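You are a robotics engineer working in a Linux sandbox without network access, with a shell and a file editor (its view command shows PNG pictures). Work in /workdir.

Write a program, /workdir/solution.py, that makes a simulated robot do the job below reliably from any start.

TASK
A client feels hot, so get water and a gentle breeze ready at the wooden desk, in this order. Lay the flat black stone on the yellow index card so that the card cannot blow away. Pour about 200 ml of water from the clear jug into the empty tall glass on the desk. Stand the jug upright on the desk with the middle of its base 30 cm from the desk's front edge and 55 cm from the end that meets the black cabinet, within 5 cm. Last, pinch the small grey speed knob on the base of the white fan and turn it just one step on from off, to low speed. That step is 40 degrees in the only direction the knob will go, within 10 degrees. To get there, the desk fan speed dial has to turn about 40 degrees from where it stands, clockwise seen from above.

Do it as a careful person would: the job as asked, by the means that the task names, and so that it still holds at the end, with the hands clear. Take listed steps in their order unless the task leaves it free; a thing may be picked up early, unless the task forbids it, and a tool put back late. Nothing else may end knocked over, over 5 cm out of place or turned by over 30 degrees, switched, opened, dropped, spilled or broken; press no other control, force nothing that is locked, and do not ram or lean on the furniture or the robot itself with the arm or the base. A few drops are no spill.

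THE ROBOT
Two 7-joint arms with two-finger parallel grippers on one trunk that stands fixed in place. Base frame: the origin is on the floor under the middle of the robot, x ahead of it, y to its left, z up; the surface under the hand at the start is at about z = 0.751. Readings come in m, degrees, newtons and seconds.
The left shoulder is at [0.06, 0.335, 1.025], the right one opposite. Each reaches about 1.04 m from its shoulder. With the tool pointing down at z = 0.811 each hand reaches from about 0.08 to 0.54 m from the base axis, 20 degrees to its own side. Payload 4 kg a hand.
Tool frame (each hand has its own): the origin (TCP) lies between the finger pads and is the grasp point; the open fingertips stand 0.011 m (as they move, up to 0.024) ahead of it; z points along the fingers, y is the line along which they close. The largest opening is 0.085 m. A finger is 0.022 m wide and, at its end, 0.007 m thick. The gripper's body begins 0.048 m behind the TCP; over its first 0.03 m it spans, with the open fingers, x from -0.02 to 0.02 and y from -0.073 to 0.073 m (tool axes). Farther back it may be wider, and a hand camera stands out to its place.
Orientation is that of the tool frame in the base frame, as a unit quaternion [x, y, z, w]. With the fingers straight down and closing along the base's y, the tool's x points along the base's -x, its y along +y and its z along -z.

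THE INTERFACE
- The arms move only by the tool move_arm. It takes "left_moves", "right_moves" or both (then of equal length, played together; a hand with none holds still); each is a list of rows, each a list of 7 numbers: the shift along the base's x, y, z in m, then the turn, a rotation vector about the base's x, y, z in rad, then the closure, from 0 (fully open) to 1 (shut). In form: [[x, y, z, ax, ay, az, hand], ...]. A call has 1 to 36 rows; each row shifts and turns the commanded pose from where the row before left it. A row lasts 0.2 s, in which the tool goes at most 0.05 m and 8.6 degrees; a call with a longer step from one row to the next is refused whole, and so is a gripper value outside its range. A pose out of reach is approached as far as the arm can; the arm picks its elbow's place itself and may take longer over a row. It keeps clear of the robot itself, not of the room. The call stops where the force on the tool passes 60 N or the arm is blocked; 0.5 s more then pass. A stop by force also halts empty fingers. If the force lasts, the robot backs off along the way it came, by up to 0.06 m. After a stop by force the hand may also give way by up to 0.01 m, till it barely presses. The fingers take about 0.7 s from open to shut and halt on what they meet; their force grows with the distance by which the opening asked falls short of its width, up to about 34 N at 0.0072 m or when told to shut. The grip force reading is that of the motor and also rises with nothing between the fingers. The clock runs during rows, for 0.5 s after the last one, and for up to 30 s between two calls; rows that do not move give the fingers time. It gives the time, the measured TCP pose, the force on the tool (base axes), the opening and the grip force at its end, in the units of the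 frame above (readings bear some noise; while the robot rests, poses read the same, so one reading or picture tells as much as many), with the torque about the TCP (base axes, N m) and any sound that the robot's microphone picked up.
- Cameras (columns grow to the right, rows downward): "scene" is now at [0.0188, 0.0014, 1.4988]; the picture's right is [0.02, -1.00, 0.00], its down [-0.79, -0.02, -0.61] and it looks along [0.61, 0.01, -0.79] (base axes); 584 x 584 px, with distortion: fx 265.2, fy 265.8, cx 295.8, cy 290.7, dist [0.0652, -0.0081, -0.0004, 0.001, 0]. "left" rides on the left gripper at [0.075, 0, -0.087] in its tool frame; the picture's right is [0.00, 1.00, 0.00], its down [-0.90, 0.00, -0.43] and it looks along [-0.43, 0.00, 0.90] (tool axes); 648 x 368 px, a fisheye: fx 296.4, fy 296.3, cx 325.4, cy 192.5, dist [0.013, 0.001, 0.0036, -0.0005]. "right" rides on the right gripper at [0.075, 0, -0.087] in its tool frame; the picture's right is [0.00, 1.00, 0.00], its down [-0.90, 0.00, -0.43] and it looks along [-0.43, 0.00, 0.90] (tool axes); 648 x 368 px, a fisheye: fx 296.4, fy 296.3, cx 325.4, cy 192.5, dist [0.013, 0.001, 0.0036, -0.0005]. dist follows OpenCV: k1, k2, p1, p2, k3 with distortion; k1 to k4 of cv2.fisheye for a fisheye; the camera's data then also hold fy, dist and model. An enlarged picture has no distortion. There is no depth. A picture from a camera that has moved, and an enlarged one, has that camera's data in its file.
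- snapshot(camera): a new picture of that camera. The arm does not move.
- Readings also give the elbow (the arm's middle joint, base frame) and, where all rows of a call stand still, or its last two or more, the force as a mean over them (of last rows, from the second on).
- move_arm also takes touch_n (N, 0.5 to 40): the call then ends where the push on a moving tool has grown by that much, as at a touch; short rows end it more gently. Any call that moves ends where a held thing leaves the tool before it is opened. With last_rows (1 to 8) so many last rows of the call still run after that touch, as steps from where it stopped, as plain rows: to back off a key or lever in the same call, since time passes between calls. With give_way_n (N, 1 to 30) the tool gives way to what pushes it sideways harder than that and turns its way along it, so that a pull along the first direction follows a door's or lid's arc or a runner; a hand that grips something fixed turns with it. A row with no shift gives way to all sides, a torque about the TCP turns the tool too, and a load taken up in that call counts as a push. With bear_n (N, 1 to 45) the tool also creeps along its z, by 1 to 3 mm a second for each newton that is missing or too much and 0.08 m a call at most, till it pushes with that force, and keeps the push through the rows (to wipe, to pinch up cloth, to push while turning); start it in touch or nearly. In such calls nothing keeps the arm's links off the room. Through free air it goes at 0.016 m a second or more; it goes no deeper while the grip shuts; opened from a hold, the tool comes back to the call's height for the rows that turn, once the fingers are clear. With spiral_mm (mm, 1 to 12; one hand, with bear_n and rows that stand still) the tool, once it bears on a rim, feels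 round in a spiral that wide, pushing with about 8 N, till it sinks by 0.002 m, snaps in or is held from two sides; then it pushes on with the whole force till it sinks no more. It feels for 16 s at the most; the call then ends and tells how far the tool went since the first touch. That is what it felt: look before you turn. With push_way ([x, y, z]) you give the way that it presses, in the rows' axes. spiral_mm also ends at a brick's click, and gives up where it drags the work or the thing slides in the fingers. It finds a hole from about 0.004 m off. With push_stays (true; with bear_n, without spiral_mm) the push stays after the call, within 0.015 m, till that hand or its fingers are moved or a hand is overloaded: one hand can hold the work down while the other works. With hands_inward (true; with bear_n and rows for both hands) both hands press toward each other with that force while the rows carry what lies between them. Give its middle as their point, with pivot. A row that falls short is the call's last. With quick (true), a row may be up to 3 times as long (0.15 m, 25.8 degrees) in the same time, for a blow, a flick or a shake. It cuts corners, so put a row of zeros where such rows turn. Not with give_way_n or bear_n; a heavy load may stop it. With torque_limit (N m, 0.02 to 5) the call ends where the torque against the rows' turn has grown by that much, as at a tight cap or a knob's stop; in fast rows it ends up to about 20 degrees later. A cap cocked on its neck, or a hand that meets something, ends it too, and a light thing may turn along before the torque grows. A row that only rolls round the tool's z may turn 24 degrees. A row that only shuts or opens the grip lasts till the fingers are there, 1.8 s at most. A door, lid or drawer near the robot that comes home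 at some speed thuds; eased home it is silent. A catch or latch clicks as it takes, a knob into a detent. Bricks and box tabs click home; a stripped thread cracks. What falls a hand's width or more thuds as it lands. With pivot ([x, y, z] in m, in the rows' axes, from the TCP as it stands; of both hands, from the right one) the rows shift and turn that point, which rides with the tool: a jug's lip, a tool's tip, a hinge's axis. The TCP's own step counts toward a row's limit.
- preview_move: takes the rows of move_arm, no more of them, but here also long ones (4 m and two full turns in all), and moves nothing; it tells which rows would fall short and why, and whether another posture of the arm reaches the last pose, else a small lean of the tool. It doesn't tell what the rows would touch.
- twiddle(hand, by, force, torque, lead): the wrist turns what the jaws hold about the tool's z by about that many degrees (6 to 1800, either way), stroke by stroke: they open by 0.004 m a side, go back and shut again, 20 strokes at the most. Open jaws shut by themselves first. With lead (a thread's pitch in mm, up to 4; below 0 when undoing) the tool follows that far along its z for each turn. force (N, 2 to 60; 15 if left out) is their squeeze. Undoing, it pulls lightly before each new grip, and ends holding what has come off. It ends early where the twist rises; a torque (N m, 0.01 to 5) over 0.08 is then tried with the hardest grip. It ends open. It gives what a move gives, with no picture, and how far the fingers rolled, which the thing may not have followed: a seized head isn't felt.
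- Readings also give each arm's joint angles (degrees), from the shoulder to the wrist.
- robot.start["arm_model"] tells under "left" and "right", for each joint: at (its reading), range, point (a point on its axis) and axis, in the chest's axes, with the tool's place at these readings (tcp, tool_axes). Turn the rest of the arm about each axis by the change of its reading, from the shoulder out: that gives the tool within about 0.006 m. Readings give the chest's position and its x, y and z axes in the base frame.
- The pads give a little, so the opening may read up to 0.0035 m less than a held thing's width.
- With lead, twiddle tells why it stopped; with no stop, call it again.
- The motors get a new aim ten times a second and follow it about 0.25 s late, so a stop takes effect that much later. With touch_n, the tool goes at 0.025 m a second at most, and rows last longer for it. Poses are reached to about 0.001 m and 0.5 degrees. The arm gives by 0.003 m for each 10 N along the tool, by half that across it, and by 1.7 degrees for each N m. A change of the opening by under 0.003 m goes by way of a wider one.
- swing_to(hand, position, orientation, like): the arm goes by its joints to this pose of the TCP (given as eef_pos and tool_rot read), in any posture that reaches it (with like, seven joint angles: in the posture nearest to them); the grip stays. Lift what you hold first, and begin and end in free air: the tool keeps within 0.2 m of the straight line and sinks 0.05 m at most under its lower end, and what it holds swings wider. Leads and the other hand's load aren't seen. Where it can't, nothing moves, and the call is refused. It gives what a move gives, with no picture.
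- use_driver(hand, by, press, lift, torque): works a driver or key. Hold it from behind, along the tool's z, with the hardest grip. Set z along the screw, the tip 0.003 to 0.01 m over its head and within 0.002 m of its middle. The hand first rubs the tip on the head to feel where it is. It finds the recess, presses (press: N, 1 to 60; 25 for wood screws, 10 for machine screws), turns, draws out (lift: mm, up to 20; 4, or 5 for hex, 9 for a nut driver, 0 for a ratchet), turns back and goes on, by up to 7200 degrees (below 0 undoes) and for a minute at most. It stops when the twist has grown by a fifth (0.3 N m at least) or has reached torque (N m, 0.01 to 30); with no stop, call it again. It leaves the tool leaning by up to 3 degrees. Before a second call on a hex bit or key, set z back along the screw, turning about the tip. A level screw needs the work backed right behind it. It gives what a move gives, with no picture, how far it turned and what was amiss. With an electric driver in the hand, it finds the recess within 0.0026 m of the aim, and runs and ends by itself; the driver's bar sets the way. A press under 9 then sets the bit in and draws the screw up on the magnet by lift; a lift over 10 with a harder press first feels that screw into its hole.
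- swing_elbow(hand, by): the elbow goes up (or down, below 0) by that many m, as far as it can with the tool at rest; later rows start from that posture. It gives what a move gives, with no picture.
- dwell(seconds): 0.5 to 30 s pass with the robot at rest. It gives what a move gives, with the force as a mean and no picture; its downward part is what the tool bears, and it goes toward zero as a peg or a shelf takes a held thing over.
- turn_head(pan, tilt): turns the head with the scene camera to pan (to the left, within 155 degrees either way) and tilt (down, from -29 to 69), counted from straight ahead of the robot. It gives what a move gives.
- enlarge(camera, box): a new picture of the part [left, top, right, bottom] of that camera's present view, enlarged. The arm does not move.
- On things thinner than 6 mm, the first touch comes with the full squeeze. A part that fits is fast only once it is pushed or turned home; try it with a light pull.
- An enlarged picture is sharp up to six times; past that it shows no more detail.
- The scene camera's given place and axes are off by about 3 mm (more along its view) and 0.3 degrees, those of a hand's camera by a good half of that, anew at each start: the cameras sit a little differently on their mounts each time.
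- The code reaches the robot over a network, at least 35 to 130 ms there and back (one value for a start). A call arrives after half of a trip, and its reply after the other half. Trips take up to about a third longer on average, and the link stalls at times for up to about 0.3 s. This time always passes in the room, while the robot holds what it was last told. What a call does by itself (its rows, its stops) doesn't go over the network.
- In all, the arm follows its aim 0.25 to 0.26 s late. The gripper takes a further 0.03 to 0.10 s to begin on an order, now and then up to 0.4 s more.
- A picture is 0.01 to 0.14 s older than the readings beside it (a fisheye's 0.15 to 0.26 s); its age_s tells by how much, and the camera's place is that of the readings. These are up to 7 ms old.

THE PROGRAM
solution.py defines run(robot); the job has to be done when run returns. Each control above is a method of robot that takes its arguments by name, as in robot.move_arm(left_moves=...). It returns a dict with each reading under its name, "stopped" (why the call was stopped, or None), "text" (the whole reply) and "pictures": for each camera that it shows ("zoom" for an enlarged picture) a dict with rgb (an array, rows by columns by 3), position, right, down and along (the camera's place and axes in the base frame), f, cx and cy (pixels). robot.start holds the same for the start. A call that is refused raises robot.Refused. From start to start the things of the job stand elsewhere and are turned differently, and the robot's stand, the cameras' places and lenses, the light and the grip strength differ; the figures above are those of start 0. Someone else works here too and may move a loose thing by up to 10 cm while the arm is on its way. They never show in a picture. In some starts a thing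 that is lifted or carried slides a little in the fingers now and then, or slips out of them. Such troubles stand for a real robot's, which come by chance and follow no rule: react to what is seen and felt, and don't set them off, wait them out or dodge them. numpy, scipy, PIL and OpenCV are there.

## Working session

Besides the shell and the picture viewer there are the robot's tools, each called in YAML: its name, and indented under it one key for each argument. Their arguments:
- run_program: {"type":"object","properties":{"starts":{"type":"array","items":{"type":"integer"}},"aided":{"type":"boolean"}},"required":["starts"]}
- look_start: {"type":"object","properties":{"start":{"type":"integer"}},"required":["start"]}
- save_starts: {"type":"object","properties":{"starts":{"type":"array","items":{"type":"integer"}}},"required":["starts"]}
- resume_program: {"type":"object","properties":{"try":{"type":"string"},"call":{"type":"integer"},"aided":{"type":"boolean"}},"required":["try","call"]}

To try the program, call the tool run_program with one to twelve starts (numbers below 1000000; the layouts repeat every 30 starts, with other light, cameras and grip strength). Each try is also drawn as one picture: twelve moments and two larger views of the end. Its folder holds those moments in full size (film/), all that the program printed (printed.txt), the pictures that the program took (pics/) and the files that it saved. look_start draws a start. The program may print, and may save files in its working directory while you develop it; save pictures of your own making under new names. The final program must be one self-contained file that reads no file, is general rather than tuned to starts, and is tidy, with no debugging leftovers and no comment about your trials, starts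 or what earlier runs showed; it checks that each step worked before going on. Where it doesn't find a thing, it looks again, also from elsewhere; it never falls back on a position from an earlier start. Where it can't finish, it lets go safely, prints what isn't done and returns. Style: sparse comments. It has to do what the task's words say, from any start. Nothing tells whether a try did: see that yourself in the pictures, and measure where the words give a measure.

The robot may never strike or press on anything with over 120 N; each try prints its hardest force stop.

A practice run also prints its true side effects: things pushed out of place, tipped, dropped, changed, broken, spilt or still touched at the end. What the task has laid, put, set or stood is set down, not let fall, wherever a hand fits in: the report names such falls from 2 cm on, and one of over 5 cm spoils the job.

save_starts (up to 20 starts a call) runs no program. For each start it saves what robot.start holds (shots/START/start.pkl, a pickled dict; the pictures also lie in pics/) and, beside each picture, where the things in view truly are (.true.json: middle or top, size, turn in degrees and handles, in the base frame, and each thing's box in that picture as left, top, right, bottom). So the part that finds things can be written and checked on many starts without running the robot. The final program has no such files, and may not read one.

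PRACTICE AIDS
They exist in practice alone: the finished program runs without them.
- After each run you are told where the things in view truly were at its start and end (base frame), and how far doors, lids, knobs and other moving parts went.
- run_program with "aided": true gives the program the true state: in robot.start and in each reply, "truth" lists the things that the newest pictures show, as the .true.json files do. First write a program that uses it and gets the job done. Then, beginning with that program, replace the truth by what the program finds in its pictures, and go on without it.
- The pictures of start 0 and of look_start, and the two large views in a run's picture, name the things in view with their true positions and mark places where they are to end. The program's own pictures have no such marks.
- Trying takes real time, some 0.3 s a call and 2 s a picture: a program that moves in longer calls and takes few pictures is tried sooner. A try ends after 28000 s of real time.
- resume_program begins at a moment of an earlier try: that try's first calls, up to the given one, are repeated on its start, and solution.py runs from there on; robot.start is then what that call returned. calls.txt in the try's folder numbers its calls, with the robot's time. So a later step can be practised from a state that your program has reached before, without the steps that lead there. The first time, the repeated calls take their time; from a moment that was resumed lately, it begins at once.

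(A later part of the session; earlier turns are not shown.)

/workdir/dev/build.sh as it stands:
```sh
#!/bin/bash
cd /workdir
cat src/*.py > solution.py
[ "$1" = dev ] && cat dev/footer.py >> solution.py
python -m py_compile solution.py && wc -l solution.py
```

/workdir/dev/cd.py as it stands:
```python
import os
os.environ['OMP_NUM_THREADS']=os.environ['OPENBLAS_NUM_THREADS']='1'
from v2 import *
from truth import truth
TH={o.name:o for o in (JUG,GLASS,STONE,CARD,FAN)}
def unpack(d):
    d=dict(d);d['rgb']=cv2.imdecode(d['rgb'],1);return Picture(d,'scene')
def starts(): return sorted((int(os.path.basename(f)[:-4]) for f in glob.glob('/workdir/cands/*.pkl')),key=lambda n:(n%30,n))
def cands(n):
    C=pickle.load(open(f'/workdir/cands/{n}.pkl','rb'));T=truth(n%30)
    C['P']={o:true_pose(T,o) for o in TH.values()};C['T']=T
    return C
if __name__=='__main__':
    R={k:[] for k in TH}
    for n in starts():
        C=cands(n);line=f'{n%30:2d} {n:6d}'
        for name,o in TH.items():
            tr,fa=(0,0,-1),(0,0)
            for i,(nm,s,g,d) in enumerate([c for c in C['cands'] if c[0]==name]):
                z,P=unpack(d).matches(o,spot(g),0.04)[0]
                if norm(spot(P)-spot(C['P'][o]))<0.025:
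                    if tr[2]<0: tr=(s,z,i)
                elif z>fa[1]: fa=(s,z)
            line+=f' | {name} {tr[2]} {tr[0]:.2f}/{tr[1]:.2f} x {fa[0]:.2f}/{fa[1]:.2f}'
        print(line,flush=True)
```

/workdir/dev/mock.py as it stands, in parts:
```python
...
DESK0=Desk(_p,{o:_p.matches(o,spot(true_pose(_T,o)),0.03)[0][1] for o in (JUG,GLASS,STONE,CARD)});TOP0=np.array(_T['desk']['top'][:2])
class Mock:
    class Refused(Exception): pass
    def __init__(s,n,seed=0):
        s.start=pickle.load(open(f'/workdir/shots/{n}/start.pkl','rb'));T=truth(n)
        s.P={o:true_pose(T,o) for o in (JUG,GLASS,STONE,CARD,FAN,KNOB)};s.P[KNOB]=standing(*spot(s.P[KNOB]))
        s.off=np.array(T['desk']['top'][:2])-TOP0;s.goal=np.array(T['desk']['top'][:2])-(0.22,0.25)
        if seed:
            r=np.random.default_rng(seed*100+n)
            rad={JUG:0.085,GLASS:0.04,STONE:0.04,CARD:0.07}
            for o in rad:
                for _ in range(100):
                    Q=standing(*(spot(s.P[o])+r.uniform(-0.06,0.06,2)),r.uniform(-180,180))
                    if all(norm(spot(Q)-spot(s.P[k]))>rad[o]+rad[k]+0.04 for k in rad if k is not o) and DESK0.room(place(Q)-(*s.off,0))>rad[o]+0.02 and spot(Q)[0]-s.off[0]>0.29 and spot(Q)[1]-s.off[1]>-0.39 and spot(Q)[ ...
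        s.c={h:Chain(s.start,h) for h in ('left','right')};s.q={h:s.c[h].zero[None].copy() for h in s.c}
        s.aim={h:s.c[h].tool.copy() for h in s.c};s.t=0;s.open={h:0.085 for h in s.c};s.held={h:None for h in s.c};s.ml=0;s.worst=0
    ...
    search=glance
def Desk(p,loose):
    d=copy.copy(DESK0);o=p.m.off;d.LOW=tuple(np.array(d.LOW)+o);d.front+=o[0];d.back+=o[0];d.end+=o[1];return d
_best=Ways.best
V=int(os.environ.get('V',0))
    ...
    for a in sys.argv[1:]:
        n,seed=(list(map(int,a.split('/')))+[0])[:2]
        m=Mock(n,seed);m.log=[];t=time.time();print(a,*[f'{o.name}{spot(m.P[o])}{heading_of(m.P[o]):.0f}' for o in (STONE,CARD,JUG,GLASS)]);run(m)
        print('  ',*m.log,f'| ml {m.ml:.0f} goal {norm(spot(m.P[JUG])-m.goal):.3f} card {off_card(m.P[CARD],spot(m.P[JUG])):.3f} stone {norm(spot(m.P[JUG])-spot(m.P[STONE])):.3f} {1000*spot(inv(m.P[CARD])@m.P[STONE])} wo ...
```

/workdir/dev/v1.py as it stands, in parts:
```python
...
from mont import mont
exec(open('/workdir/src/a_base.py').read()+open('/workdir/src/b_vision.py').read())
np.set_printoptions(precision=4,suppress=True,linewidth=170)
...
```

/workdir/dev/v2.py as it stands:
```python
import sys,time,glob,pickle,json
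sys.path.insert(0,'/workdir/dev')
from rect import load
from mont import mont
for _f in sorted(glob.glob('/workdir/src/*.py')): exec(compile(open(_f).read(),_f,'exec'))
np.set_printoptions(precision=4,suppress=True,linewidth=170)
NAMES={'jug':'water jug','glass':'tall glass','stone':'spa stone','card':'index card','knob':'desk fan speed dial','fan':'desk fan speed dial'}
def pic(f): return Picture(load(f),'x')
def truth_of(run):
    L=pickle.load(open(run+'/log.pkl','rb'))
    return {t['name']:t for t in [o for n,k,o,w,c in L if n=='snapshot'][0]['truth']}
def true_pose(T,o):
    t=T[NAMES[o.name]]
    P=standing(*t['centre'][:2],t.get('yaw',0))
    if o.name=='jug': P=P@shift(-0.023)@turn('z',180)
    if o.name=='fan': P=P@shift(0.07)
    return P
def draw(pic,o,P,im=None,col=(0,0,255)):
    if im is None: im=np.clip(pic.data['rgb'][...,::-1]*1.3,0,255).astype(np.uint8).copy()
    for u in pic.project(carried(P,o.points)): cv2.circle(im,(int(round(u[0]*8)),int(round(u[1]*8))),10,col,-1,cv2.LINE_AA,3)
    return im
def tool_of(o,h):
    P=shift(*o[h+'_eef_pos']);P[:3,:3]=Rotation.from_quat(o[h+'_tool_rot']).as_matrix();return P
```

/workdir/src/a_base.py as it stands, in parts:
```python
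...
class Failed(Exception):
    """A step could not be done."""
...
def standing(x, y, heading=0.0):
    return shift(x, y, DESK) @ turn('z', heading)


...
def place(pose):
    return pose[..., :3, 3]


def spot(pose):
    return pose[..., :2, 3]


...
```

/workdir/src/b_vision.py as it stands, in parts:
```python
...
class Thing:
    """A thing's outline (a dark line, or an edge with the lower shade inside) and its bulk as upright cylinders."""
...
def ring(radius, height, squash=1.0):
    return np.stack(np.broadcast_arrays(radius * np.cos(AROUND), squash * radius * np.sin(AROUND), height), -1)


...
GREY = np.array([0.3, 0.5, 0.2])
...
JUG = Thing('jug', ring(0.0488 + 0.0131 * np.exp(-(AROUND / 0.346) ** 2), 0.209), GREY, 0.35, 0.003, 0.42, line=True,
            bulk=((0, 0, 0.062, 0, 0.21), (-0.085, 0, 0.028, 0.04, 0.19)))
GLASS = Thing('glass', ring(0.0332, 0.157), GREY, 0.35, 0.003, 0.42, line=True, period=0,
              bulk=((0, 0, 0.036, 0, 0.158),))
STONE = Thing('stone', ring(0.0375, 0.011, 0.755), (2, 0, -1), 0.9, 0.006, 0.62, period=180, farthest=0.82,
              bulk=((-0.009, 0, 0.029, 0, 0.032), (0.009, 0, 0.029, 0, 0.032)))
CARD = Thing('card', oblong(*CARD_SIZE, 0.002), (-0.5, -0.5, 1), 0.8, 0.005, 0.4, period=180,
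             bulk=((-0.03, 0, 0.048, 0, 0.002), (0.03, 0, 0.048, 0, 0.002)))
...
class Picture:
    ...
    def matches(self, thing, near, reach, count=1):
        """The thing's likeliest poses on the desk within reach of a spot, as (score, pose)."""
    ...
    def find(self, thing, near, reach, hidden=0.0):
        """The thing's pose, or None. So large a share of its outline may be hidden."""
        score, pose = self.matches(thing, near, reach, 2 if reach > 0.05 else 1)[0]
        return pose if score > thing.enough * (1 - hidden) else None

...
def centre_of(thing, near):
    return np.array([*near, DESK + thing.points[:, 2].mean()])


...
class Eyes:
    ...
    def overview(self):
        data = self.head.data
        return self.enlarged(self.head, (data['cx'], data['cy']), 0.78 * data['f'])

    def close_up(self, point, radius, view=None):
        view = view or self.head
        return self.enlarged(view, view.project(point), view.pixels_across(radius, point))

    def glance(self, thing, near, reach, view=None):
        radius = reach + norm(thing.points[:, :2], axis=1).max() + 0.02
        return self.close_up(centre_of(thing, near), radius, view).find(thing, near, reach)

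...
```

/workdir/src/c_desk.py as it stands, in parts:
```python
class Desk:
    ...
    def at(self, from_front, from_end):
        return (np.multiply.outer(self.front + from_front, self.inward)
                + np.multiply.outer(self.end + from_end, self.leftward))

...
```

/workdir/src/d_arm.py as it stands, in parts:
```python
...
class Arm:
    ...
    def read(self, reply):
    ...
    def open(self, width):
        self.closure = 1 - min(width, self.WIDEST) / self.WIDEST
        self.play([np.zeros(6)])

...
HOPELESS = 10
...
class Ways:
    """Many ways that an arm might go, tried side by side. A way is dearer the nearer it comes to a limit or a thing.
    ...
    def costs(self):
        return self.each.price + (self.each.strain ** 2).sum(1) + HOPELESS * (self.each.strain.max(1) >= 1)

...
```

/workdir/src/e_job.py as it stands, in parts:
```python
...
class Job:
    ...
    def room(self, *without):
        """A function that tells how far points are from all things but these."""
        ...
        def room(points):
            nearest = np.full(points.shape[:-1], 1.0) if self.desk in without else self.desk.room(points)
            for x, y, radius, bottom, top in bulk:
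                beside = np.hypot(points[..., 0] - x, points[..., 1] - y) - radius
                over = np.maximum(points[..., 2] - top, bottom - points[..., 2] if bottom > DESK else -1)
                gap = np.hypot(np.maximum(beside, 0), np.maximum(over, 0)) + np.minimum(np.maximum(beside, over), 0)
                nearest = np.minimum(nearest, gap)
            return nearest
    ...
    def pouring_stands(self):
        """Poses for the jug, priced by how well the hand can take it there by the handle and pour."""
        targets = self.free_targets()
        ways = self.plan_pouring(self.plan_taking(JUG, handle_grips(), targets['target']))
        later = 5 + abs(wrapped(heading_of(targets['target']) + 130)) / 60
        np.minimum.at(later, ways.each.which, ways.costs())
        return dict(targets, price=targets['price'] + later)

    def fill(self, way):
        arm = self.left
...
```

```bash
cd /workdir; python - <<'E'
import re
p='src/b_vision.py';s=open(p).read()
s=s.replace("""GLASS = Thing('glass', ring(0.0332, 0.157), GREY, 0.35, 0.003, 0.42, line=True, period=0,
""","""GLASS = Thing('glass', ring(0.0332, 0.157), GREY, 0.35, 0.002, 0.42, line=True, period=0, farthest=0.72,
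""")
s=s.replace("(2, 0, -1), 0.9, 0.006, 0.62, period=180","(2, 0, -1), 0.9, 0.006, 0.66, period=180")
old=s[s.index("    def glance(self"):]
new='''    def closely(self, thing, near, reach, view):
        radius = reach + norm(thing.points[:, :2], axis=1).max() + 0.02
        return self.close_up(centre_of(thing, near), radius, view)

    def glance(self, thing, near, reach, view=None):
        return self.closely(thing, near, reach, view).find(thing, near, reach)

    def search(self, thing, view):
        """Looks all over the desk, then closely at the likeliest places, and takes the best of them."""
        picture = self.overview() if view is self.head else view
        middle, reach = np.array([(0.16 + thing.farthest) / 2, 0]), np.array([(thing.farthest - 0.16) / 2, 0.52])
        guesses = [spot(pose) for _, pose in picture.matches(thing, middle, reach, 4)]
        found = [self.closely(thing, near, 0.04, view).matches(thing, near, 0.04)[0] for near in guesses]
        score, pose = max(found, key=lambda each: each[0])
        return pose if score > thing.enough else None
'''
s=s.replace(old,new);open(p,'w').write(s)
p='src/e_job.py';s=open(p).read()
s=s.replace("""        np.minimum.at(later, ways.each.which, ways.costs())
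        return""","""        np.minimum.at(later, ways.each.which, ways.costs())
        if ways.costs().min() >= HOPELESS:
            raise Failed('the arm has no way to pour, wherever the jug stands')
        return""")
open(p,'w').write(s)

p='dev/mock.py';s=open(p).read()
a=s.index("_p=pic(");b=s.index("class Mock")
s=s[:a]+'''from cd import cands,unpack,starts
RealDesk=Desk
def desk_of(n):
    C=cands([k for k in starts() if k%30==n][-1]);p=unpack(C['overview'])
    return RealDesk(p,{o:p.matches(o,spot(C['P'][o]),0.03)[0][1] for o in (JUG,GLASS,STONE,CARD)})
'''+s[b:]
s=s.replace("s.off=np.array(T['desk']['top'][:2])-TOP0;","s.desk=desk_of(n);s.off=np.array(T['desk']['top'][:2])-(0.77,0.297);")
s=s.replace("DESK0.room(place(Q)-(*s.off,0))","s.desk.room(place(Q))")
a=s.index("def Desk(p,loose):");b=s.index("_best=Ways.best")
s=s[:a]+"def Desk(p,loose): return p.m.desk\n"+s[b:]
s=s.replace("""        n,seed=(list(map(int,a.split('/')))+[0])[:2]
        m=Mock(n,seed);""","""        a0,*mods=a.split(':');n,seed=(list(map(int,a0.split('/')))+[0])[:2]
        m=Mock(n,seed)
        for mod in mods:
            k,*v=mod.split(',');m.P[dict(g=GLASS,j=JUG,s=STONE,c=CARD)[k]]=standing(*map(float,v))
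        """)
open(p,'w').write(s)
E
bash dev/build.sh; cd dev; cat > g5.py <<'E'
from cd import *
for n in starts()[int(sys.argv[1])::2]:
    C=cands(n);p=unpack(C['overview']);th=GLASS;t=time.time()
    middle, reach = np.array([(0.16 + th.farthest) / 2, 0]), np.array([(th.farthest - 0.16) / 2, 0.52])
    M=p.matches(th,middle,reach,4)
    print(n%30,n,[f"{s:.2f}{'*' if norm(spot(P)-spot(C['P'][th]))<0.02 else ''}" for s,P in M],round(time.time()-t,1))
E
(python g5.py 0 > o0.txt &  python g5.py 1 > o1.txt; wait); cat o0.txt o1.txt | sort -n
(python mock.py 12 4:g,0.384,-0.42 4:g,0.28,-0.42 > o0.txt 2>&1 &  python mock.py 15:g,0.47,-0.42 15:g,0.33,-0.42 14:g,0.5,-0.36 > o1.txt 2>&1; wait); cat o0.txt o1.txt
```

```text
1194 solution.py
0 695640 ['0.98*', '0.41', '0.35', '0.34'] 1.6
1 72511 ['0.72*', '0.28', '0.27', '0.25'] 1.7
2 801572 ['0.65*', '0.19', '0.19', '0.18'] 1.5
3 910203 ['0.68*', '0.24', '0.22', '0.21'] 1.8
4 293344 ['0.85*', '0.34', '0.29', '0.28'] 1.6
4 541624 ['0.60*', '0.29', '0.26', '0.24'] 1.8
5 148625 ['0.90*', '0.37', '0.29', '0.28'] 1.6
6 532806 ['0.90*', '0.33', '0.32', '0.27'] 1.6
7 226117 ['0.64*', '0.26', '0.25', '0.24'] 1.7
8 416858 ['0.91*', '0.30', '0.29', '0.28'] 1.2
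9 371289 ['0.85*', '0.30', '0.29', '0.26'] 1.3
10 550210 ['0.96*', '0.34', '0.29', '0.27'] 1.4
11 314441 ['0.84*', '0.29', '0.26', '0.25'] 1.5
12 340152 ['0.42*', '0.35', '0.31', '0.29'] 1.6
12 604782 ['0.49*', '0.29', '0.28', '0.27'] 1.3
12 850362 ['0.54*', '0.42', '0.35', '0.32'] 1.7
12 981582 ['0.51*', '0.32', '0.30', '0.29'] 1.6
13 175753 ['0.80*', '0.28', '0.24', '0.21'] 1.7
14 614894 ['0.96*', '0.38', '0.37', '0.31'] 1.5
15 286665 ['0.85*', '0.37', '0.33', '0.32'] 1.7
16 135856 ['0.67*', '0.28', '0.25', '0.22'] 1.5
17 286037 ['0.72*', '0.30', '0.25', '0.23'] 1.7
18 434898 ['0.91*', '0.38', '0.34', '0.29'] 1.6
19 351829 ['0.84*', '0.24', '0.24', '0.22'] 1.6
12 stone[0.35 0.35]-94 card[0.63 0.21]-48 jug[0.6 0. ]-42 glass[ 0.38 -0.37]74
    move the jug 1.71 price 1.44 [ 0.    0.16  0.    0.46  0.    0.18  0.   -0.  ] rise=0.00 height=0.04 [0. 0.] [0.59 0.04] -140 q [ -9.  39. -62.  64.  24.  98. 110.]
Poured about 193 ml.
All done.
   lay:0.3 set:0.2 move:1.7 (site -105 spout p80 drag 0.00) set:1.6 pour:1.2 pour:0.7 set:0.6 reach:0.2 | ml 193 goal 0.005 card 0.175 stone 0.216 [-0.  0.] worst 0.000 sim 429 cpu 29
4:g,0.384,-0.42 stone[0.34 0.25]-172 card[ 0.57 -0.02]-82 jug[0.91 0.07]161 glass[ 0.38 -0.42]0
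    move the jug 4.09 price 2.88 [0.   0.   0.   0.41 0.   0.67 0.75 0.17] rise=0.00 height=0.04 [-0.19  0.  ] [0.47 0.12] -160 q [ 94.  28.  46.  88.  27.  71. -96.]
    set the jug down 2.99 price 2.23 [ 0.    0.    0.    0.3   0.    0.29  0.76 -0.  ] rise=0.00 height=0.04 [0.47 0.12] -160 q [ 95.  27.  47.  90.  27.  69. -97.]
    pour 2.09 price 0.68 [0.   0.   0.   0.43 0.   0.99 0.   0.49] heading=-150.00 rise=0.10 height=0.12 [0. 0.] q [ 35.  64. -65.  87. -29. -68. 140.]
Poured about 193 ml.
    set the jug down 1.64 price 0.35 [0.   0.56 0.   0.2  0.66 0.45 0.   0.56] rise=0.10 height=0.12 [0.48 0.02] -140 q [ -67.   62. -103.  131.  -75.  -15.  124.]
All done.
   lay:0.4 set:0.2 move:4.1 (site 105 handle p45 drag 0.19) set:3.0 pour:2.1 pour:1.6 set:1.6 reach:0.2 | ml 193 goal 0.033 card 0.049 stone 0.110 [16.  0.] worst 0.000 sim 429 cpu 26
4:g,0.28,-0.42 stone[0.34 0.25]-172 card[ 0.57 -0.02]-82 jug[0.91 0.07]161 glass[ 0.28 -0.42]0
    move the jug 2.49 price 2.07 [0.   0.21 0.   0.41 0.   0.39 0.18 0.17] rise=0.00 height=0.04 [-0.19  0.  ] [0.53 0.18] -180 q [158.  14. 134. 125.   6.  21. -22.]
Poured about 193 ml.
All done.
   lay:0.4 set:0.2 move:2.5 (site 80 handle p45 drag 0.19) set:1.5 pour:1.2 pour:0.7 set:0.1 reach:0.2 | ml 193 goal 0.033 card 0.062 stone 0.110 [16.  0.] worst 0.000 sim 430 cpu 26
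15:g,0.47,-0.42 stone[0.3  0.27]-32 card[0.69 0.18]44 jug[ 0.69 -0.01]-171 glass[ 0.47 -0.42]0
Trouble: the arm has no way to pour, wherever the jug stands.
Trouble: the arm has no way to pour, wherever the jug stands.
Trouble: the arm has no way to pour, wherever the jug stands.
Trouble: the arm has no way to pour, wherever the jug stands.
Trouble: the arm has no way to pour, wherever the jug stands.
Trouble: the arm has no way to pour, wherever the jug stands.
Trouble: the arm has no way to pour, wherever the jug stands.
Trouble: the arm has no way to pour, wherever the jug stands.
Trouble: the arm has no way to pour, wherever the jug stands.
Trouble: the arm has no way to pour, wherever the jug stands.
Trouble: the arm has no way to pour, wherever the jug stands.
Trouble: the arm has no way to pour, wherever the jug stands.
Not done: pouring the water; standing the jug in its place; setting the fan to low
   lay:0.5 set:0.2 | ml 0 goal 0.141 card 0.112 stone 0.182 [-0.  0.] worst 0.000 sim 90 cpu 138
15:g,0.33,-0.42 stone[0.3  0.27]-32 card[0.69 0.18]44 jug[ 0.69 -0.01]-171 glass[ 0.33 -0.42]0
    move the jug 1.74 price 1.5 [ 0.    0.    0.    0.43  0.    0.21  0.11 -0.  ] rise=0.00 height=0.04 [0. 0.] [0.47 0.12] -160 q [120.  14.  82. 104.  16.  64. -75.]
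Poured about 193 ml.
All done.
   lay:0.5 set:0.2 move:1.7 (site -80 handle p60 drag 0.00) set:1.5 pour:1.3 pour:0.7 set:0.3 reach:0.2 | ml 193 goal 0.005 card 0.159 stone 0.225 [-0.  0.] worst 0.000 sim 430 cpu 42
14:g,0.5,-0.36 stone[0.35 0.2 ]71 card[0.64 0.09]-10 jug[0.9  0.02]-75 glass[ 0.5  -0.36]0
    move the jug 3.61 price 3.24 [ 0.    0.    0.    0.41  0.    0.45  0.   -0.  ] rise=0.00 height=0.04 [-0.23 -0.09] [ 0.47 -0.06] -160 q [-18.  58. -83.  67.  14.  85.  75.]
    set the jug down 2.34 price 2.09 [ 0.    0.    0.    0.38  0.    0.33  0.   -0.  ] rise=0.00 height=0.04 [ 0.47 -0.06] -160 q [-16.  58. -83.  65.  14.  87.  74.]
    pour 1.92 price 0.62 [0.   0.   0.   0.41 0.   0.99 0.   0.38] heading=-140.00 rise=0.10 height=0.12 [0. 0.] q [ 25.  66. -68.  87. -28. -70. 142.]
Poured about 193 ml.
All done.
   lay:0.3 set:0.2 move:3.6 (site -55 spout p45 drag 0.25) set:2.3 pour:1.9 pour:1.4 set:0.6 reach:0.4 | ml 193 goal 0.014 card 0.068 stone 0.120 [-0.  0.] worst 0.000 sim 429 cpu 28
```

```bash
cd /workdir; bash dev/build.sh dev
```

```text
1254 solution.py
```

run_program:
  starts: [340152,604782,286665,135856]
  aided: true

```text
start 340152: the program ran to its end; ended at 524 s after 215 calls; force stops 0; side effects: none; picture: runs/021_start340152/film.png
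truly, at the start (base frame, m): spa stone middle [0.355, 0.35, 0.761], turned -94.0 degrees; index card middle [0.633, 0.212, 0.752], turned -48.0 degrees; water jug middle [0.587, 0.017, 0.856], turned 138.0 degrees; tall glass middle [0.384, -0.369, 0.83], turned 74.0 degrees; desk top [0.72, 0.297, 0.751], turned -90.0 degrees; desk fan speed dial middle [0.765, -0.26, 0.798], turned to 0.0 degrees (shut 0.0, open 120.0)
truly, at the end (base frame, m): spa stone middle [0.634, 0.214, 0.763], turned 142.0 degrees; index card middle [0.633, 0.212, 0.752], turned -48.0 degrees; water jug middle [0.519, 0.073, 0.856], turned 35.0 degrees; tall glass middle [0.384, -0.369, 0.83], turned 74.0 degrees; desk top [0.72, 0.297, 0.751], turned -90.0 degrees; desk fan speed dial middle [0.765, -0.26, 0.798], turned to 42.0 degrees (shut 0.0, open 120.0)
truly, parts that move: desk fan speed dial turns from 0 (shut) to 120 (open) degrees: 0 at the start, 0 to 42 on the way, 42 at the end; rating slider slides from 0 (shut) to 200 (open) mm: 140 at the start, 140 to 140 on the way, 140 at the end; red tapping pad slides from 0 (shut) to 6 (open) mm: -0 at the start, -0 to -0 on the way, -0 at the end; zero button slides from 0 (shut) to 6 (open) mm: -0 at the start, -0 to -0 on the way, -0 at the end; metronome catch slides from 0 (shut) to 28 (open) mm: 28 at the start, 28 to 28 on the way, 28 at the end; metronome weight slides from -30 (shut) to 28 (open) mm: -0 at the start, -0 to -0 on the way, -0 at the end; metronome rod turns from -34 (shut) to 34 (open) degrees: -0 at the start, -0 to -0 on the way, -0 at the end; winding key turns from 0 (shut) to 360 (open) degrees: 0 at the start, 0 to 0 on the way, 0 at the end
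Poured about 202 ml.
Trouble: the left fingers shut to 34 mm.
All done.
cpu 41.42139493 clock 524.1

start 604782: the program ran to its end; ended at 515 s after 208 calls; force stops 0; side effects: none; picture: runs/021_start604782/film.png
truly, at the start (base frame, m): spa stone middle [0.355, 0.35, 0.761], turned -94.0 degrees; index card middle [0.633, 0.212, 0.752], turned -48.0 degrees; water jug middle [0.587, 0.017, 0.856], turned 138.0 degrees; tall glass middle [0.384, -0.369, 0.83], turned 74.0 degrees; desk top [0.72, 0.297, 0.751], turned -90.0 degrees; desk fan speed dial middle [0.765, -0.26, 0.798], turned to 0.0 degrees (shut 0.0, open 120.0); tissue middle [0.56, -0.335, 0.805]; desk fan vanes middle [0.793, -0.26, 1.016], turned to 0.0 degrees (shut 0.0, open 180.0); open tissue box middle [0.555, -0.335, 0.786], turned -87.0 degrees
truly, at the end (base frame, m): spa stone middle [0.633, 0.213, 0.763], turned 148.0 degrees; index card middle [0.633, 0.212, 0.752], turned -48.0 degrees; water jug middle [0.527, 0.058, 0.856], turned 21.0 degrees; tall glass middle [0.384, -0.369, 0.83], turned 74.0 degrees; desk top [0.72, 0.297, 0.751], turned -90.0 degrees; desk fan speed dial middle [0.765, -0.26, 0.798], turned to 42.4 degrees (shut 0.0, open 120.0)
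truly, parts that move: desk fan speed dial turns from 0 (shut) to 120 (open) degrees: 0 at the start, 0 to 42.4 on the way, 42.4 at the end; desk fan vanes turns from 0 (shut) to 180 (open) degrees: 0 at the start, 0 to 18835.4 on the way, 18835.4 at the end; rating slider slides from 0 (shut) to 200 (open) mm: 140 at the start, 140 to 140 on the way, 140 at the end; red tapping pad slides from 0 (shut) to 6 (open) mm: -0 at the start, -0 to -0 on the way, -0 at the end; zero button slides from 0 (shut) to 6 (open) mm: -0 at the start, -0 to -0 on the way, -0 at the end; metronome catch slides from 0 (shut) to 28 (open) mm: 28 at the start, 28 to 28 on the way, 28 at the end; metronome weight slides from -30 (shut) to 28 (open) mm: -0 at the start, -0 to -0 on the way, -0 at the end; metronome rod turns from -34 (shut) to 34 (open) degrees: -0 at the start, -0 to -0 on the way, -0 at the end
Poured about 190 ml.
All done.
cpu 39.836651482 clock 514.4

start 286665: the program ran to its end; ended at 467 s after 212 calls; force stops 0; side effects: none; picture: runs/021_start286665/film.png
truly, at the start (base frame, m): spa stone middle [0.301, 0.266, 0.761], turned -32.0 degrees; index card middle [0.692, 0.176, 0.752], turned 44.0 degrees; water jug middle [0.714, -0.002, 0.856], turned 9.0 degrees; tall glass middle [0.418, -0.314, 0.83], turned -28.0 degrees; desk top [0.77, 0.247, 0.751], turned -90.0 degrees; desk fan speed dial middle [0.815, -0.31, 0.798], turned to 0.0 degrees (shut 0.0, open 120.0)
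truly, at the end (base frame, m): spa stone middle [0.696, 0.177, 0.763], turned -175.0 degrees; index card middle [0.692, 0.176, 0.752], turned 44.0 degrees; water jug middle [0.565, 0.013, 0.856], turned 39.0 degrees; tall glass middle [0.418, -0.314, 0.83], turned -28.0 degrees; desk top [0.77, 0.247, 0.751], turned -90.0 degrees; desk fan speed dial middle [0.815, -0.31, 0.798], turned to 42.7 degrees (shut 0.0, open 120.0)
truly, parts that move: desk fan speed dial turns from 0 (shut) to 120 (open) degrees: 0 at the start, 0 to 42.7 on the way, 42.7 at the end; rating slider slides from 0 (shut) to 200 (open) mm: 140 at the start, 140 to 140 on the way, 140 at the end; red tapping pad slides from 0 (shut) to 6 (open) mm: -0 at the start, -0 to -0 on the way, -0 at the end; zero button slides from 0 (shut) to 6 (open) mm: -0 at the start, -0 to -0 on the way, -0 at the end; metronome catch slides from 0 (shut) to 28 (open) mm: 28 at the start, 28 to 28 on the way, 28 at the end; metronome rod turns from -34 (shut) to 34 (open) degrees: -0 at the start, -0 to -0 on the way, -0 at the end; winding key turns from 0 (shut) to 360 (open) degrees: 0 at the start, 0 to 0 on the way, 0 at the end; ink pad lid turns from 0 (shut) to 180 (open) degrees: 180 at the start, 180 to 180 on the way, 180 at the end
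Poured about 199 ml.
All done.
cpu 29.915653821 clock 466.9

start 135856: the program ran to its end; ended at 885 s after 537 calls; force stops 0; side effects: jug tipped; spilled 689 ml or g; jug was dropped, not set down; something was spilt; picture: runs/021_start135856/film.png
truly, at the start (base frame, m): spa stone middle [0.238, 0.107, 0.761], turned -5.0 degrees; index card middle [0.664, 0.188, 0.752], turned 105.0 degrees; water jug middle [0.839, 0.033, 0.856], turned -172.0 degrees; tall glass middle [0.283, -0.215, 0.83], turned -94.0 degrees; desk top [0.72, 0.297, 0.751], turned -90.0 degrees; desk fan speed dial middle [0.765, -0.26, 0.798], turned to 0.0 degrees (shut 0.0, open 120.0); desk fan vanes middle [0.793, -0.26, 1.016], turned to 0.0 degrees (shut 0.0, open 180.0); tissue middle [0.56, -0.335, 0.805]; glass coaster middle [0.54, -0.15, 0.755], turned -90.0 degrees; open tissue box middle [0.555, -0.335, 0.786], turned -87.0 degrees
truly, at the end (base frame, m): spa stone middle [0.666, 0.186, 0.763], turned 119.0 degrees; index card middle [0.664, 0.188, 0.752], turned 105.0 degrees; water jug middle [0.56, -0.032, 0.798], turned -124.0 degrees; tall glass middle [0.283, -0.215, 0.83], turned -94.0 degrees; desk top [0.72, 0.297, 0.751], turned -90.0 degrees; desk fan speed dial middle [0.765, -0.26, 0.798], turned to 0.0 degrees (shut 0.0, open 120.0)
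truly, parts that move: desk fan speed dial turns from 0 (shut) to 120 (open) degrees: 0 at the start, 0 to 0 on the way, 0 at the end; desk fan vanes turns from 0 (shut) to 180 (open) degrees: 0 at the start, 0 to 0 on the way, 0 at the end; metronome catch slides from 0 (shut) to 28 (open) mm: 28 at the start, 28 to 28 on the way, 28 at the end; metronome rod turns from -34 (shut) to 34 (open) degrees: -0 at the start, -0 to -0 on the way, -0 at the end; metronome weight slides from -30 (shut) to 28 (open) mm: -0 at the start, -0 to -0 on the way, -0 at the end; winding key turns from 0 (shut) to 360 (open) degrees: 0 at the start, 0 to 0 on the way, 0 at the end; rating slider slides from 0 (shut) to 200 (open) mm: 140 at the start, 140 to 140 on the way, 140 at the end; dial turns from 0 (shut) to 355 (open) degrees: 0 at the start, 0 to 0 on the way, 0 at the end
Trouble: the left arm was stopped: stopped in row 5 (left hand): the held thing left the tool; the commanded pose is now the measured one.
Trouble: the jug is out of sight.
Trouble: the jug is out of sight.
Trouble: the jug is out of sight.
Trouble: the jug is out of sight.
Trouble: the jug is out of sight.
Trouble: the jug is out of sight.
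Trouble: the jug is out of sight.
Trouble: the jug is out of sight.
Trouble: the jug is out of sight.
Not done: pouring the water; standing the jug in its place; setting the fan to low
cpu 252.282813202 clock 884.5
```

```bash
cd /workdir; bash dev/build.sh; head -70 runs/021_start135856/debug.txt | cut -c1-200; cat dev/lg.py dev/inhand.py
```

```text
1194 solution.py
[33]   see stone scene 0.74 [0.2442 0.1087] 173.2
[34]   see card scene 0.91 [0.6735 0.1902] 104.5
[34] lay the stone on the card 0.37 price 0.1 [ 0.    0.27  0.    0.44  0.    0.    0.   -0.  ] rise=0.00 height=0.04 drag [0. 0.] target [0.673 0.19 ] -115
[38]   see stone left 0.67 [0.2447 0.1069] 159.8
[45] set the stone down 0.21 price 0.06 [ 0.    0.02  0.    0.4   0.    0.    0.02 -0.  ] rise=0.00 height=0.04 target [0.673 0.19 ] -75
[49]   see card left 0.45 [0.6638 0.1908] 106.2
[65]   see stone scene 0.97 [0.6725 0.1878] 130.2
[66]   see card scene 0.82 [0.6752 0.1907] 104.6
[67]   see jug scene 0.69 [0.8765 0.0382] 7.5
[68]   see glass scene 0.95 [ 0.2888 -0.2146] 0.0
[68] move the jug 1.64 price 1.46 [ 0.    0.    0.    0.41  0.    0.13  0.   -0.  ] rise=0.00 height=0.04 drag [-0.175  0.   ] target [ 0.6   -0.013] -60
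[72]   see jug left 0.51 [0.8622 0.0377] 3.3
[80]   felt lean [-10.   6.] foot [0.723 0.063 0.793] False
[80] set the jug down 0.49 price 0.4 [ 0.   0.   0.   0.3  0.   0.   0.  -0. ] rise=0.00 height=0.04 target [ 0.6   -0.013] -60
[82]   felt lean [-13.   6.] foot [ 0.606 -0.022  0.81 ] True
[110]   see jug scene 0.77 [ 0.6141 -0.0058] -51.5
[111]   see glass scene 0.95 [ 0.2888 -0.2146] 0.0
[111] move the jug 0.79 price 0.55 [ 0.    0.    0.    0.44  0.    0.21  0.   -0.  ] rise=0.00 height=0.04 drag [0. 0.] target [ 0.6   -0.013] -60
[115]   see jug left 0.76 [ 0.6056 -0.0035] -54.4
[122]   felt lean [ 1. -3.] foot [ 0.596 -0.005  0.794] True
[122] set the jug down 0.46 price 0.34 [ 0.    0.    0.    0.35  0.    0.03  0.   -0.  ] rise=0.00 height=0.04 target [ 0.6   -0.013] -80
[124]   felt lean [ 2. -3.] foot [ 0.596 -0.009  0.798] True
[143]   see jug scene 0.72 [ 0.6115 -0.0163] -74.2
[144]   see glass scene 0.95 [ 0.2888 -0.2146] 0.0
[144] pour 0.28 price 0.14 [0.   0.05 0.   0.35 0.   0.   0.   0.1 ] heading=-160.00 rise=0.10 height=0.04 drag [0. 0.]
[148]   see jug left 0.52 [ 0.5985 -0.0158] -68.0
[156] pour 0.23 price 0.11 [0.   0.05 0.   0.33 0.   0.   0.   0.1 ] heading=-160.00 rise=0.10 height=0.04
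[159]   see glass scene 0.94 [ 0.2887 -0.2145] 0.0
[162]   see glass scene 0.94 [ 0.2888 -0.2146] 0.0
[162]   held scene 0.92 tilt 57 -> 53 foot [ -4.  -7. -10.]
[166]   see glass scene 0.85 [ 0.2887 -0.2145] 0.0
[166]   held scene 0.94 tilt 55 -> 54 foot [ 3. -7.  1.]
[169]   see glass scene 0.79 [ 0.2887 -0.2146] 0.0
[169]   held scene 0.93 tilt 57 -> 56 foot [ 0. -3. -2.]
[172]   see glass scene 0.8 [ 0.2886 -0.2145] 0.0
[172]   held scene 0.94 tilt 59 -> 57 foot [-4. -2. -5.]
[175]   see glass scene 0.86 [ 0.2888 -0.2146] 0.0
[175]   held scene 0.93 tilt 59 -> 59 foot [-6.  3. -9.]
[178]   see glass scene 0.86 [ 0.2889 -0.2146] 0.0
[178]   held scene 0.90 tilt 61 -> 60 foot [-6.  2. -9.]
[184] set the jug down 0.13 price 0.09 [ 0.    0.    0.    0.18  0.    0.    0.   -0.  ] rise=0.10 height=0.07 target [ 0.6   -0.013] -140
[187]   held scene 0.60 tilt 0 -> 10 foot [ 16.  34. -15.]
[187] set the jug down 0.11 price 0.1 [ 0.    0.    0.    0.12  0.    0.    0.   -0.  ] rise=0.10 height=0.07 target [ 0.6   -0.013] -160
[190]   held scene 0.77 tilt 0 -> 9 foot [28. -1. -8.]
[190] set the jug down 0.08 price 0.06 [ 0.    0.    0.    0.16  0.    0.    0.   -0.  ] rise=0.10 height=0.07 target [ 0.6   -0.013] -160
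[205]   see jug scene 0.27 [ 0.5131 -0.042 ] -4.8
[235]   see glass scene 0.95 [ 0.2887 -0.2146] 0.0
[235] move the jug 1.33 price 1.14 [ 0.    0.    0.    0.43  0.    0.01  0.   -0.  ] rise=0.00 height=0.04 drag [-0.099  0.036] target [0.6   0.047] -60
[239]   see jug left 0.25 [ 0.8679 -0.0591] -141.0
[242]   see jug scene 0.32 [ 0.7319 -0.0895] -140.9
[272]   see glass scene 0.95 [ 0.2887 -0.2146] 0.0
[272] move the jug 1.33 price 1.14 [ 0.    0.    0.    0.43  0.    0.01  0.   -0.  ] rise=0.00 height=0.04 drag [-0.099  0.036] target [0.6   0.047] -60
[276]   see jug left 0.26 [ 0.8679 -0.0599] -131.6
[279]   see jug scene 0.32 [ 0.7317 -0.0897] -141.6
[309]   see glass scene 0.95 [ 0.2887 -0.2147] 0.0
[309] move the jug 1.33 price 1.14 [ 0.    0.    0.    0.43  0.    0.01  0.   -0.  ] rise=0.00 height=0.04 drag [-0.099  0.036] target [0.6   0.047] -60
[313]   see jug left 0.26 [ 0.8673 -0.0594] -131.7
[316]   see jug scene 0.32 [ 0.732  -0.0896] -141.9
[346]   see glass scene 0.94 [ 0.2887 -0.2146] 0.0
[346] move the jug 1.33 price 1.14 [ 0.    0.    0.    0.43  0.    0.01  0.   -0.  ] rise=0.00 height=0.04 drag [-0.099  0.036] target [0.6   0.047] -60
[350]   see jug left 0.25 [ 0.8669 -0.0601] -142.8
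[353]   see jug scene 0.32 [ 0.7318 -0.0896] -141.7
[383]   see glass scene 0.95 [ 0.2888 -0.2146] 0.0
[383] move the jug 1.33 price 1.14 [ 0.    0.    0.    0.43  0.    0.03  0.   -0.  ] rise=0.00 height=0.04 drag [-0.1    0.036] target [0.6   0.047] -60
[387]   see jug left 0.26 [ 0.8665 -0.06  ] -131.8
[390]   see jug scene 0.32 [ 0.7317 -0.0896] -141.6
[420]   see glass scene 0.95 [ 0.2887 -0.2146] 0.0
[420] move the jug 1.33 price 1.14 [ 0.    0.    0.    0.43  0.    0.    0.   -0.  ] rise=0.00 height=0.04 drag [-0.098  0.036] target [0.6   0.047] -60
[424]   see jug left 0.26 [ 0.8678 -0.0579] -143.2
[427]   see jug scene 0.32 [ 0.7318 -0.0896] -141.6
import pickle,sys,numpy as np
np.set_printoptions(precision=3,suppress=True,linewidth=200)
def L(d): return pickle.load(open(f'/workdir/runs/{d}/log.pkl','rb'))
if __name__=='__main__':
    log=L(sys.argv[1]);a,b=(int(sys.argv[2]),int(sys.argv[3])) if len(sys.argv)>2 else (0,999)
    for i,(n,k,o,w,dt,wh) in enumerate(log):
        if not a<=i+1<=b: continue
        h='right' if 'right_moves' in k or k.get('hand')=='right' else 'left'
        T={t['name']:t for t in o.get('truth',[])}
        j=T.get('water jug',{})
        s=f"{i+1} {n} {'<'.join(x for x in wh[:4] if x not in('play','finish','run'))} w{w:.0f} s{dt:.1f}"
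        if 'clock' in o: s+=f" p{o[h+'_eef_pos']} F{o.get(h+'_mean force',o[h+'_ft_force'])} o{o[h+'_opening']} {o['stopped'] or ''}"
        ex=[l for l in o['text'].split('\n') if not any(l.startswith(x) for x in ('left','right','clock','chest','head'))] if 'clock' in o else ''
        print(s,ex or '', (j.get('centre'),j.get('yaw'),j.get('tilt')) if j and len(sys.argv)>4 else '')
from lg import *
from v2 import *
from scipy.optimize import least_squares
def jug_true(j):
    c=np.array(j['centre']);d=np.array(j['handles'][0])-c
    def res(v):
        R=Rotation.from_rotvec(v).as_matrix()
        return np.r_[(R@[-0.081,0,0.029]-d)/0.001,(np.degrees(np.arccos(np.clip(R[2,2],-1,1)))-j['tilt'])/0.5,wrapped(np.degrees(np.arctan2(-R[1,0],-R[0,0]))-j['yaw'])/0.5]
    R0=(turn('z',j['yaw']+180.)@turn('y',float(j['tilt'])))[:3,:3]
    best=min((least_squares(res,Rotation.from_matrix(R0@turn('x',a)[:3,:3]).as_rotvec()) for a in (-8.,8.)),key=lambda r:r.cost)
    P=np.eye(4);P[:3,:3]=Rotation.from_rotvec(best.x).as_matrix();P[:3,3]=c-P[:3,:3]@[-0.023,0,0.105]
    return P,best.cost
def tool(o,h='left'):
    P=shift(*o[h+'_eef_pos']);P[:3,:3]=Rotation.from_quat(o[h+'_tool_rot']).as_matrix();return P
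if __name__=='__main__':
  for d in sys.argv[1:]:
    log=L(d);print(d);H0=None
    for i,(n,k,o,w,dt,wh) in enumerate(log):
        rows=k.get('left_moves')
        if rows is None: continue
        if rows[-1][6]!=1 or o['left_opening']>0.04: H0=None;continue
        j={t['name']:t for t in o['truth']}.get('water jug')
        if j is None: continue
        J,c=jug_true(j);T=tool(o);H=inv(T)@J
        if H0 is None: H0=H
        if 'dose' in wh and i%2: continue
        rv=Rotation.from_matrix(H[:3,:3]@H0[:3,:3].T).as_rotvec(degrees=True)
        low=carried(J,ring(0.058,0))[:,2].min()-DESK
        print(f" {i+1:3d} {wh[2]:10s} o{o['left_opening']*1000:.1f} tool-rot",rv.round(),'tcp in jug',(place(inv(H))*1000).round(),'lean fwd/side',np.degrees(np.arcsin([-J[2,0],J[2,1]])).round(),f'foot {low*1000:.0f}',f'F{o["left_ft_force"][2]}','T',(T[:3,:3].T@o['left_ft_torque']).round(2),f'g{o["left_gripper_force"]}')
```

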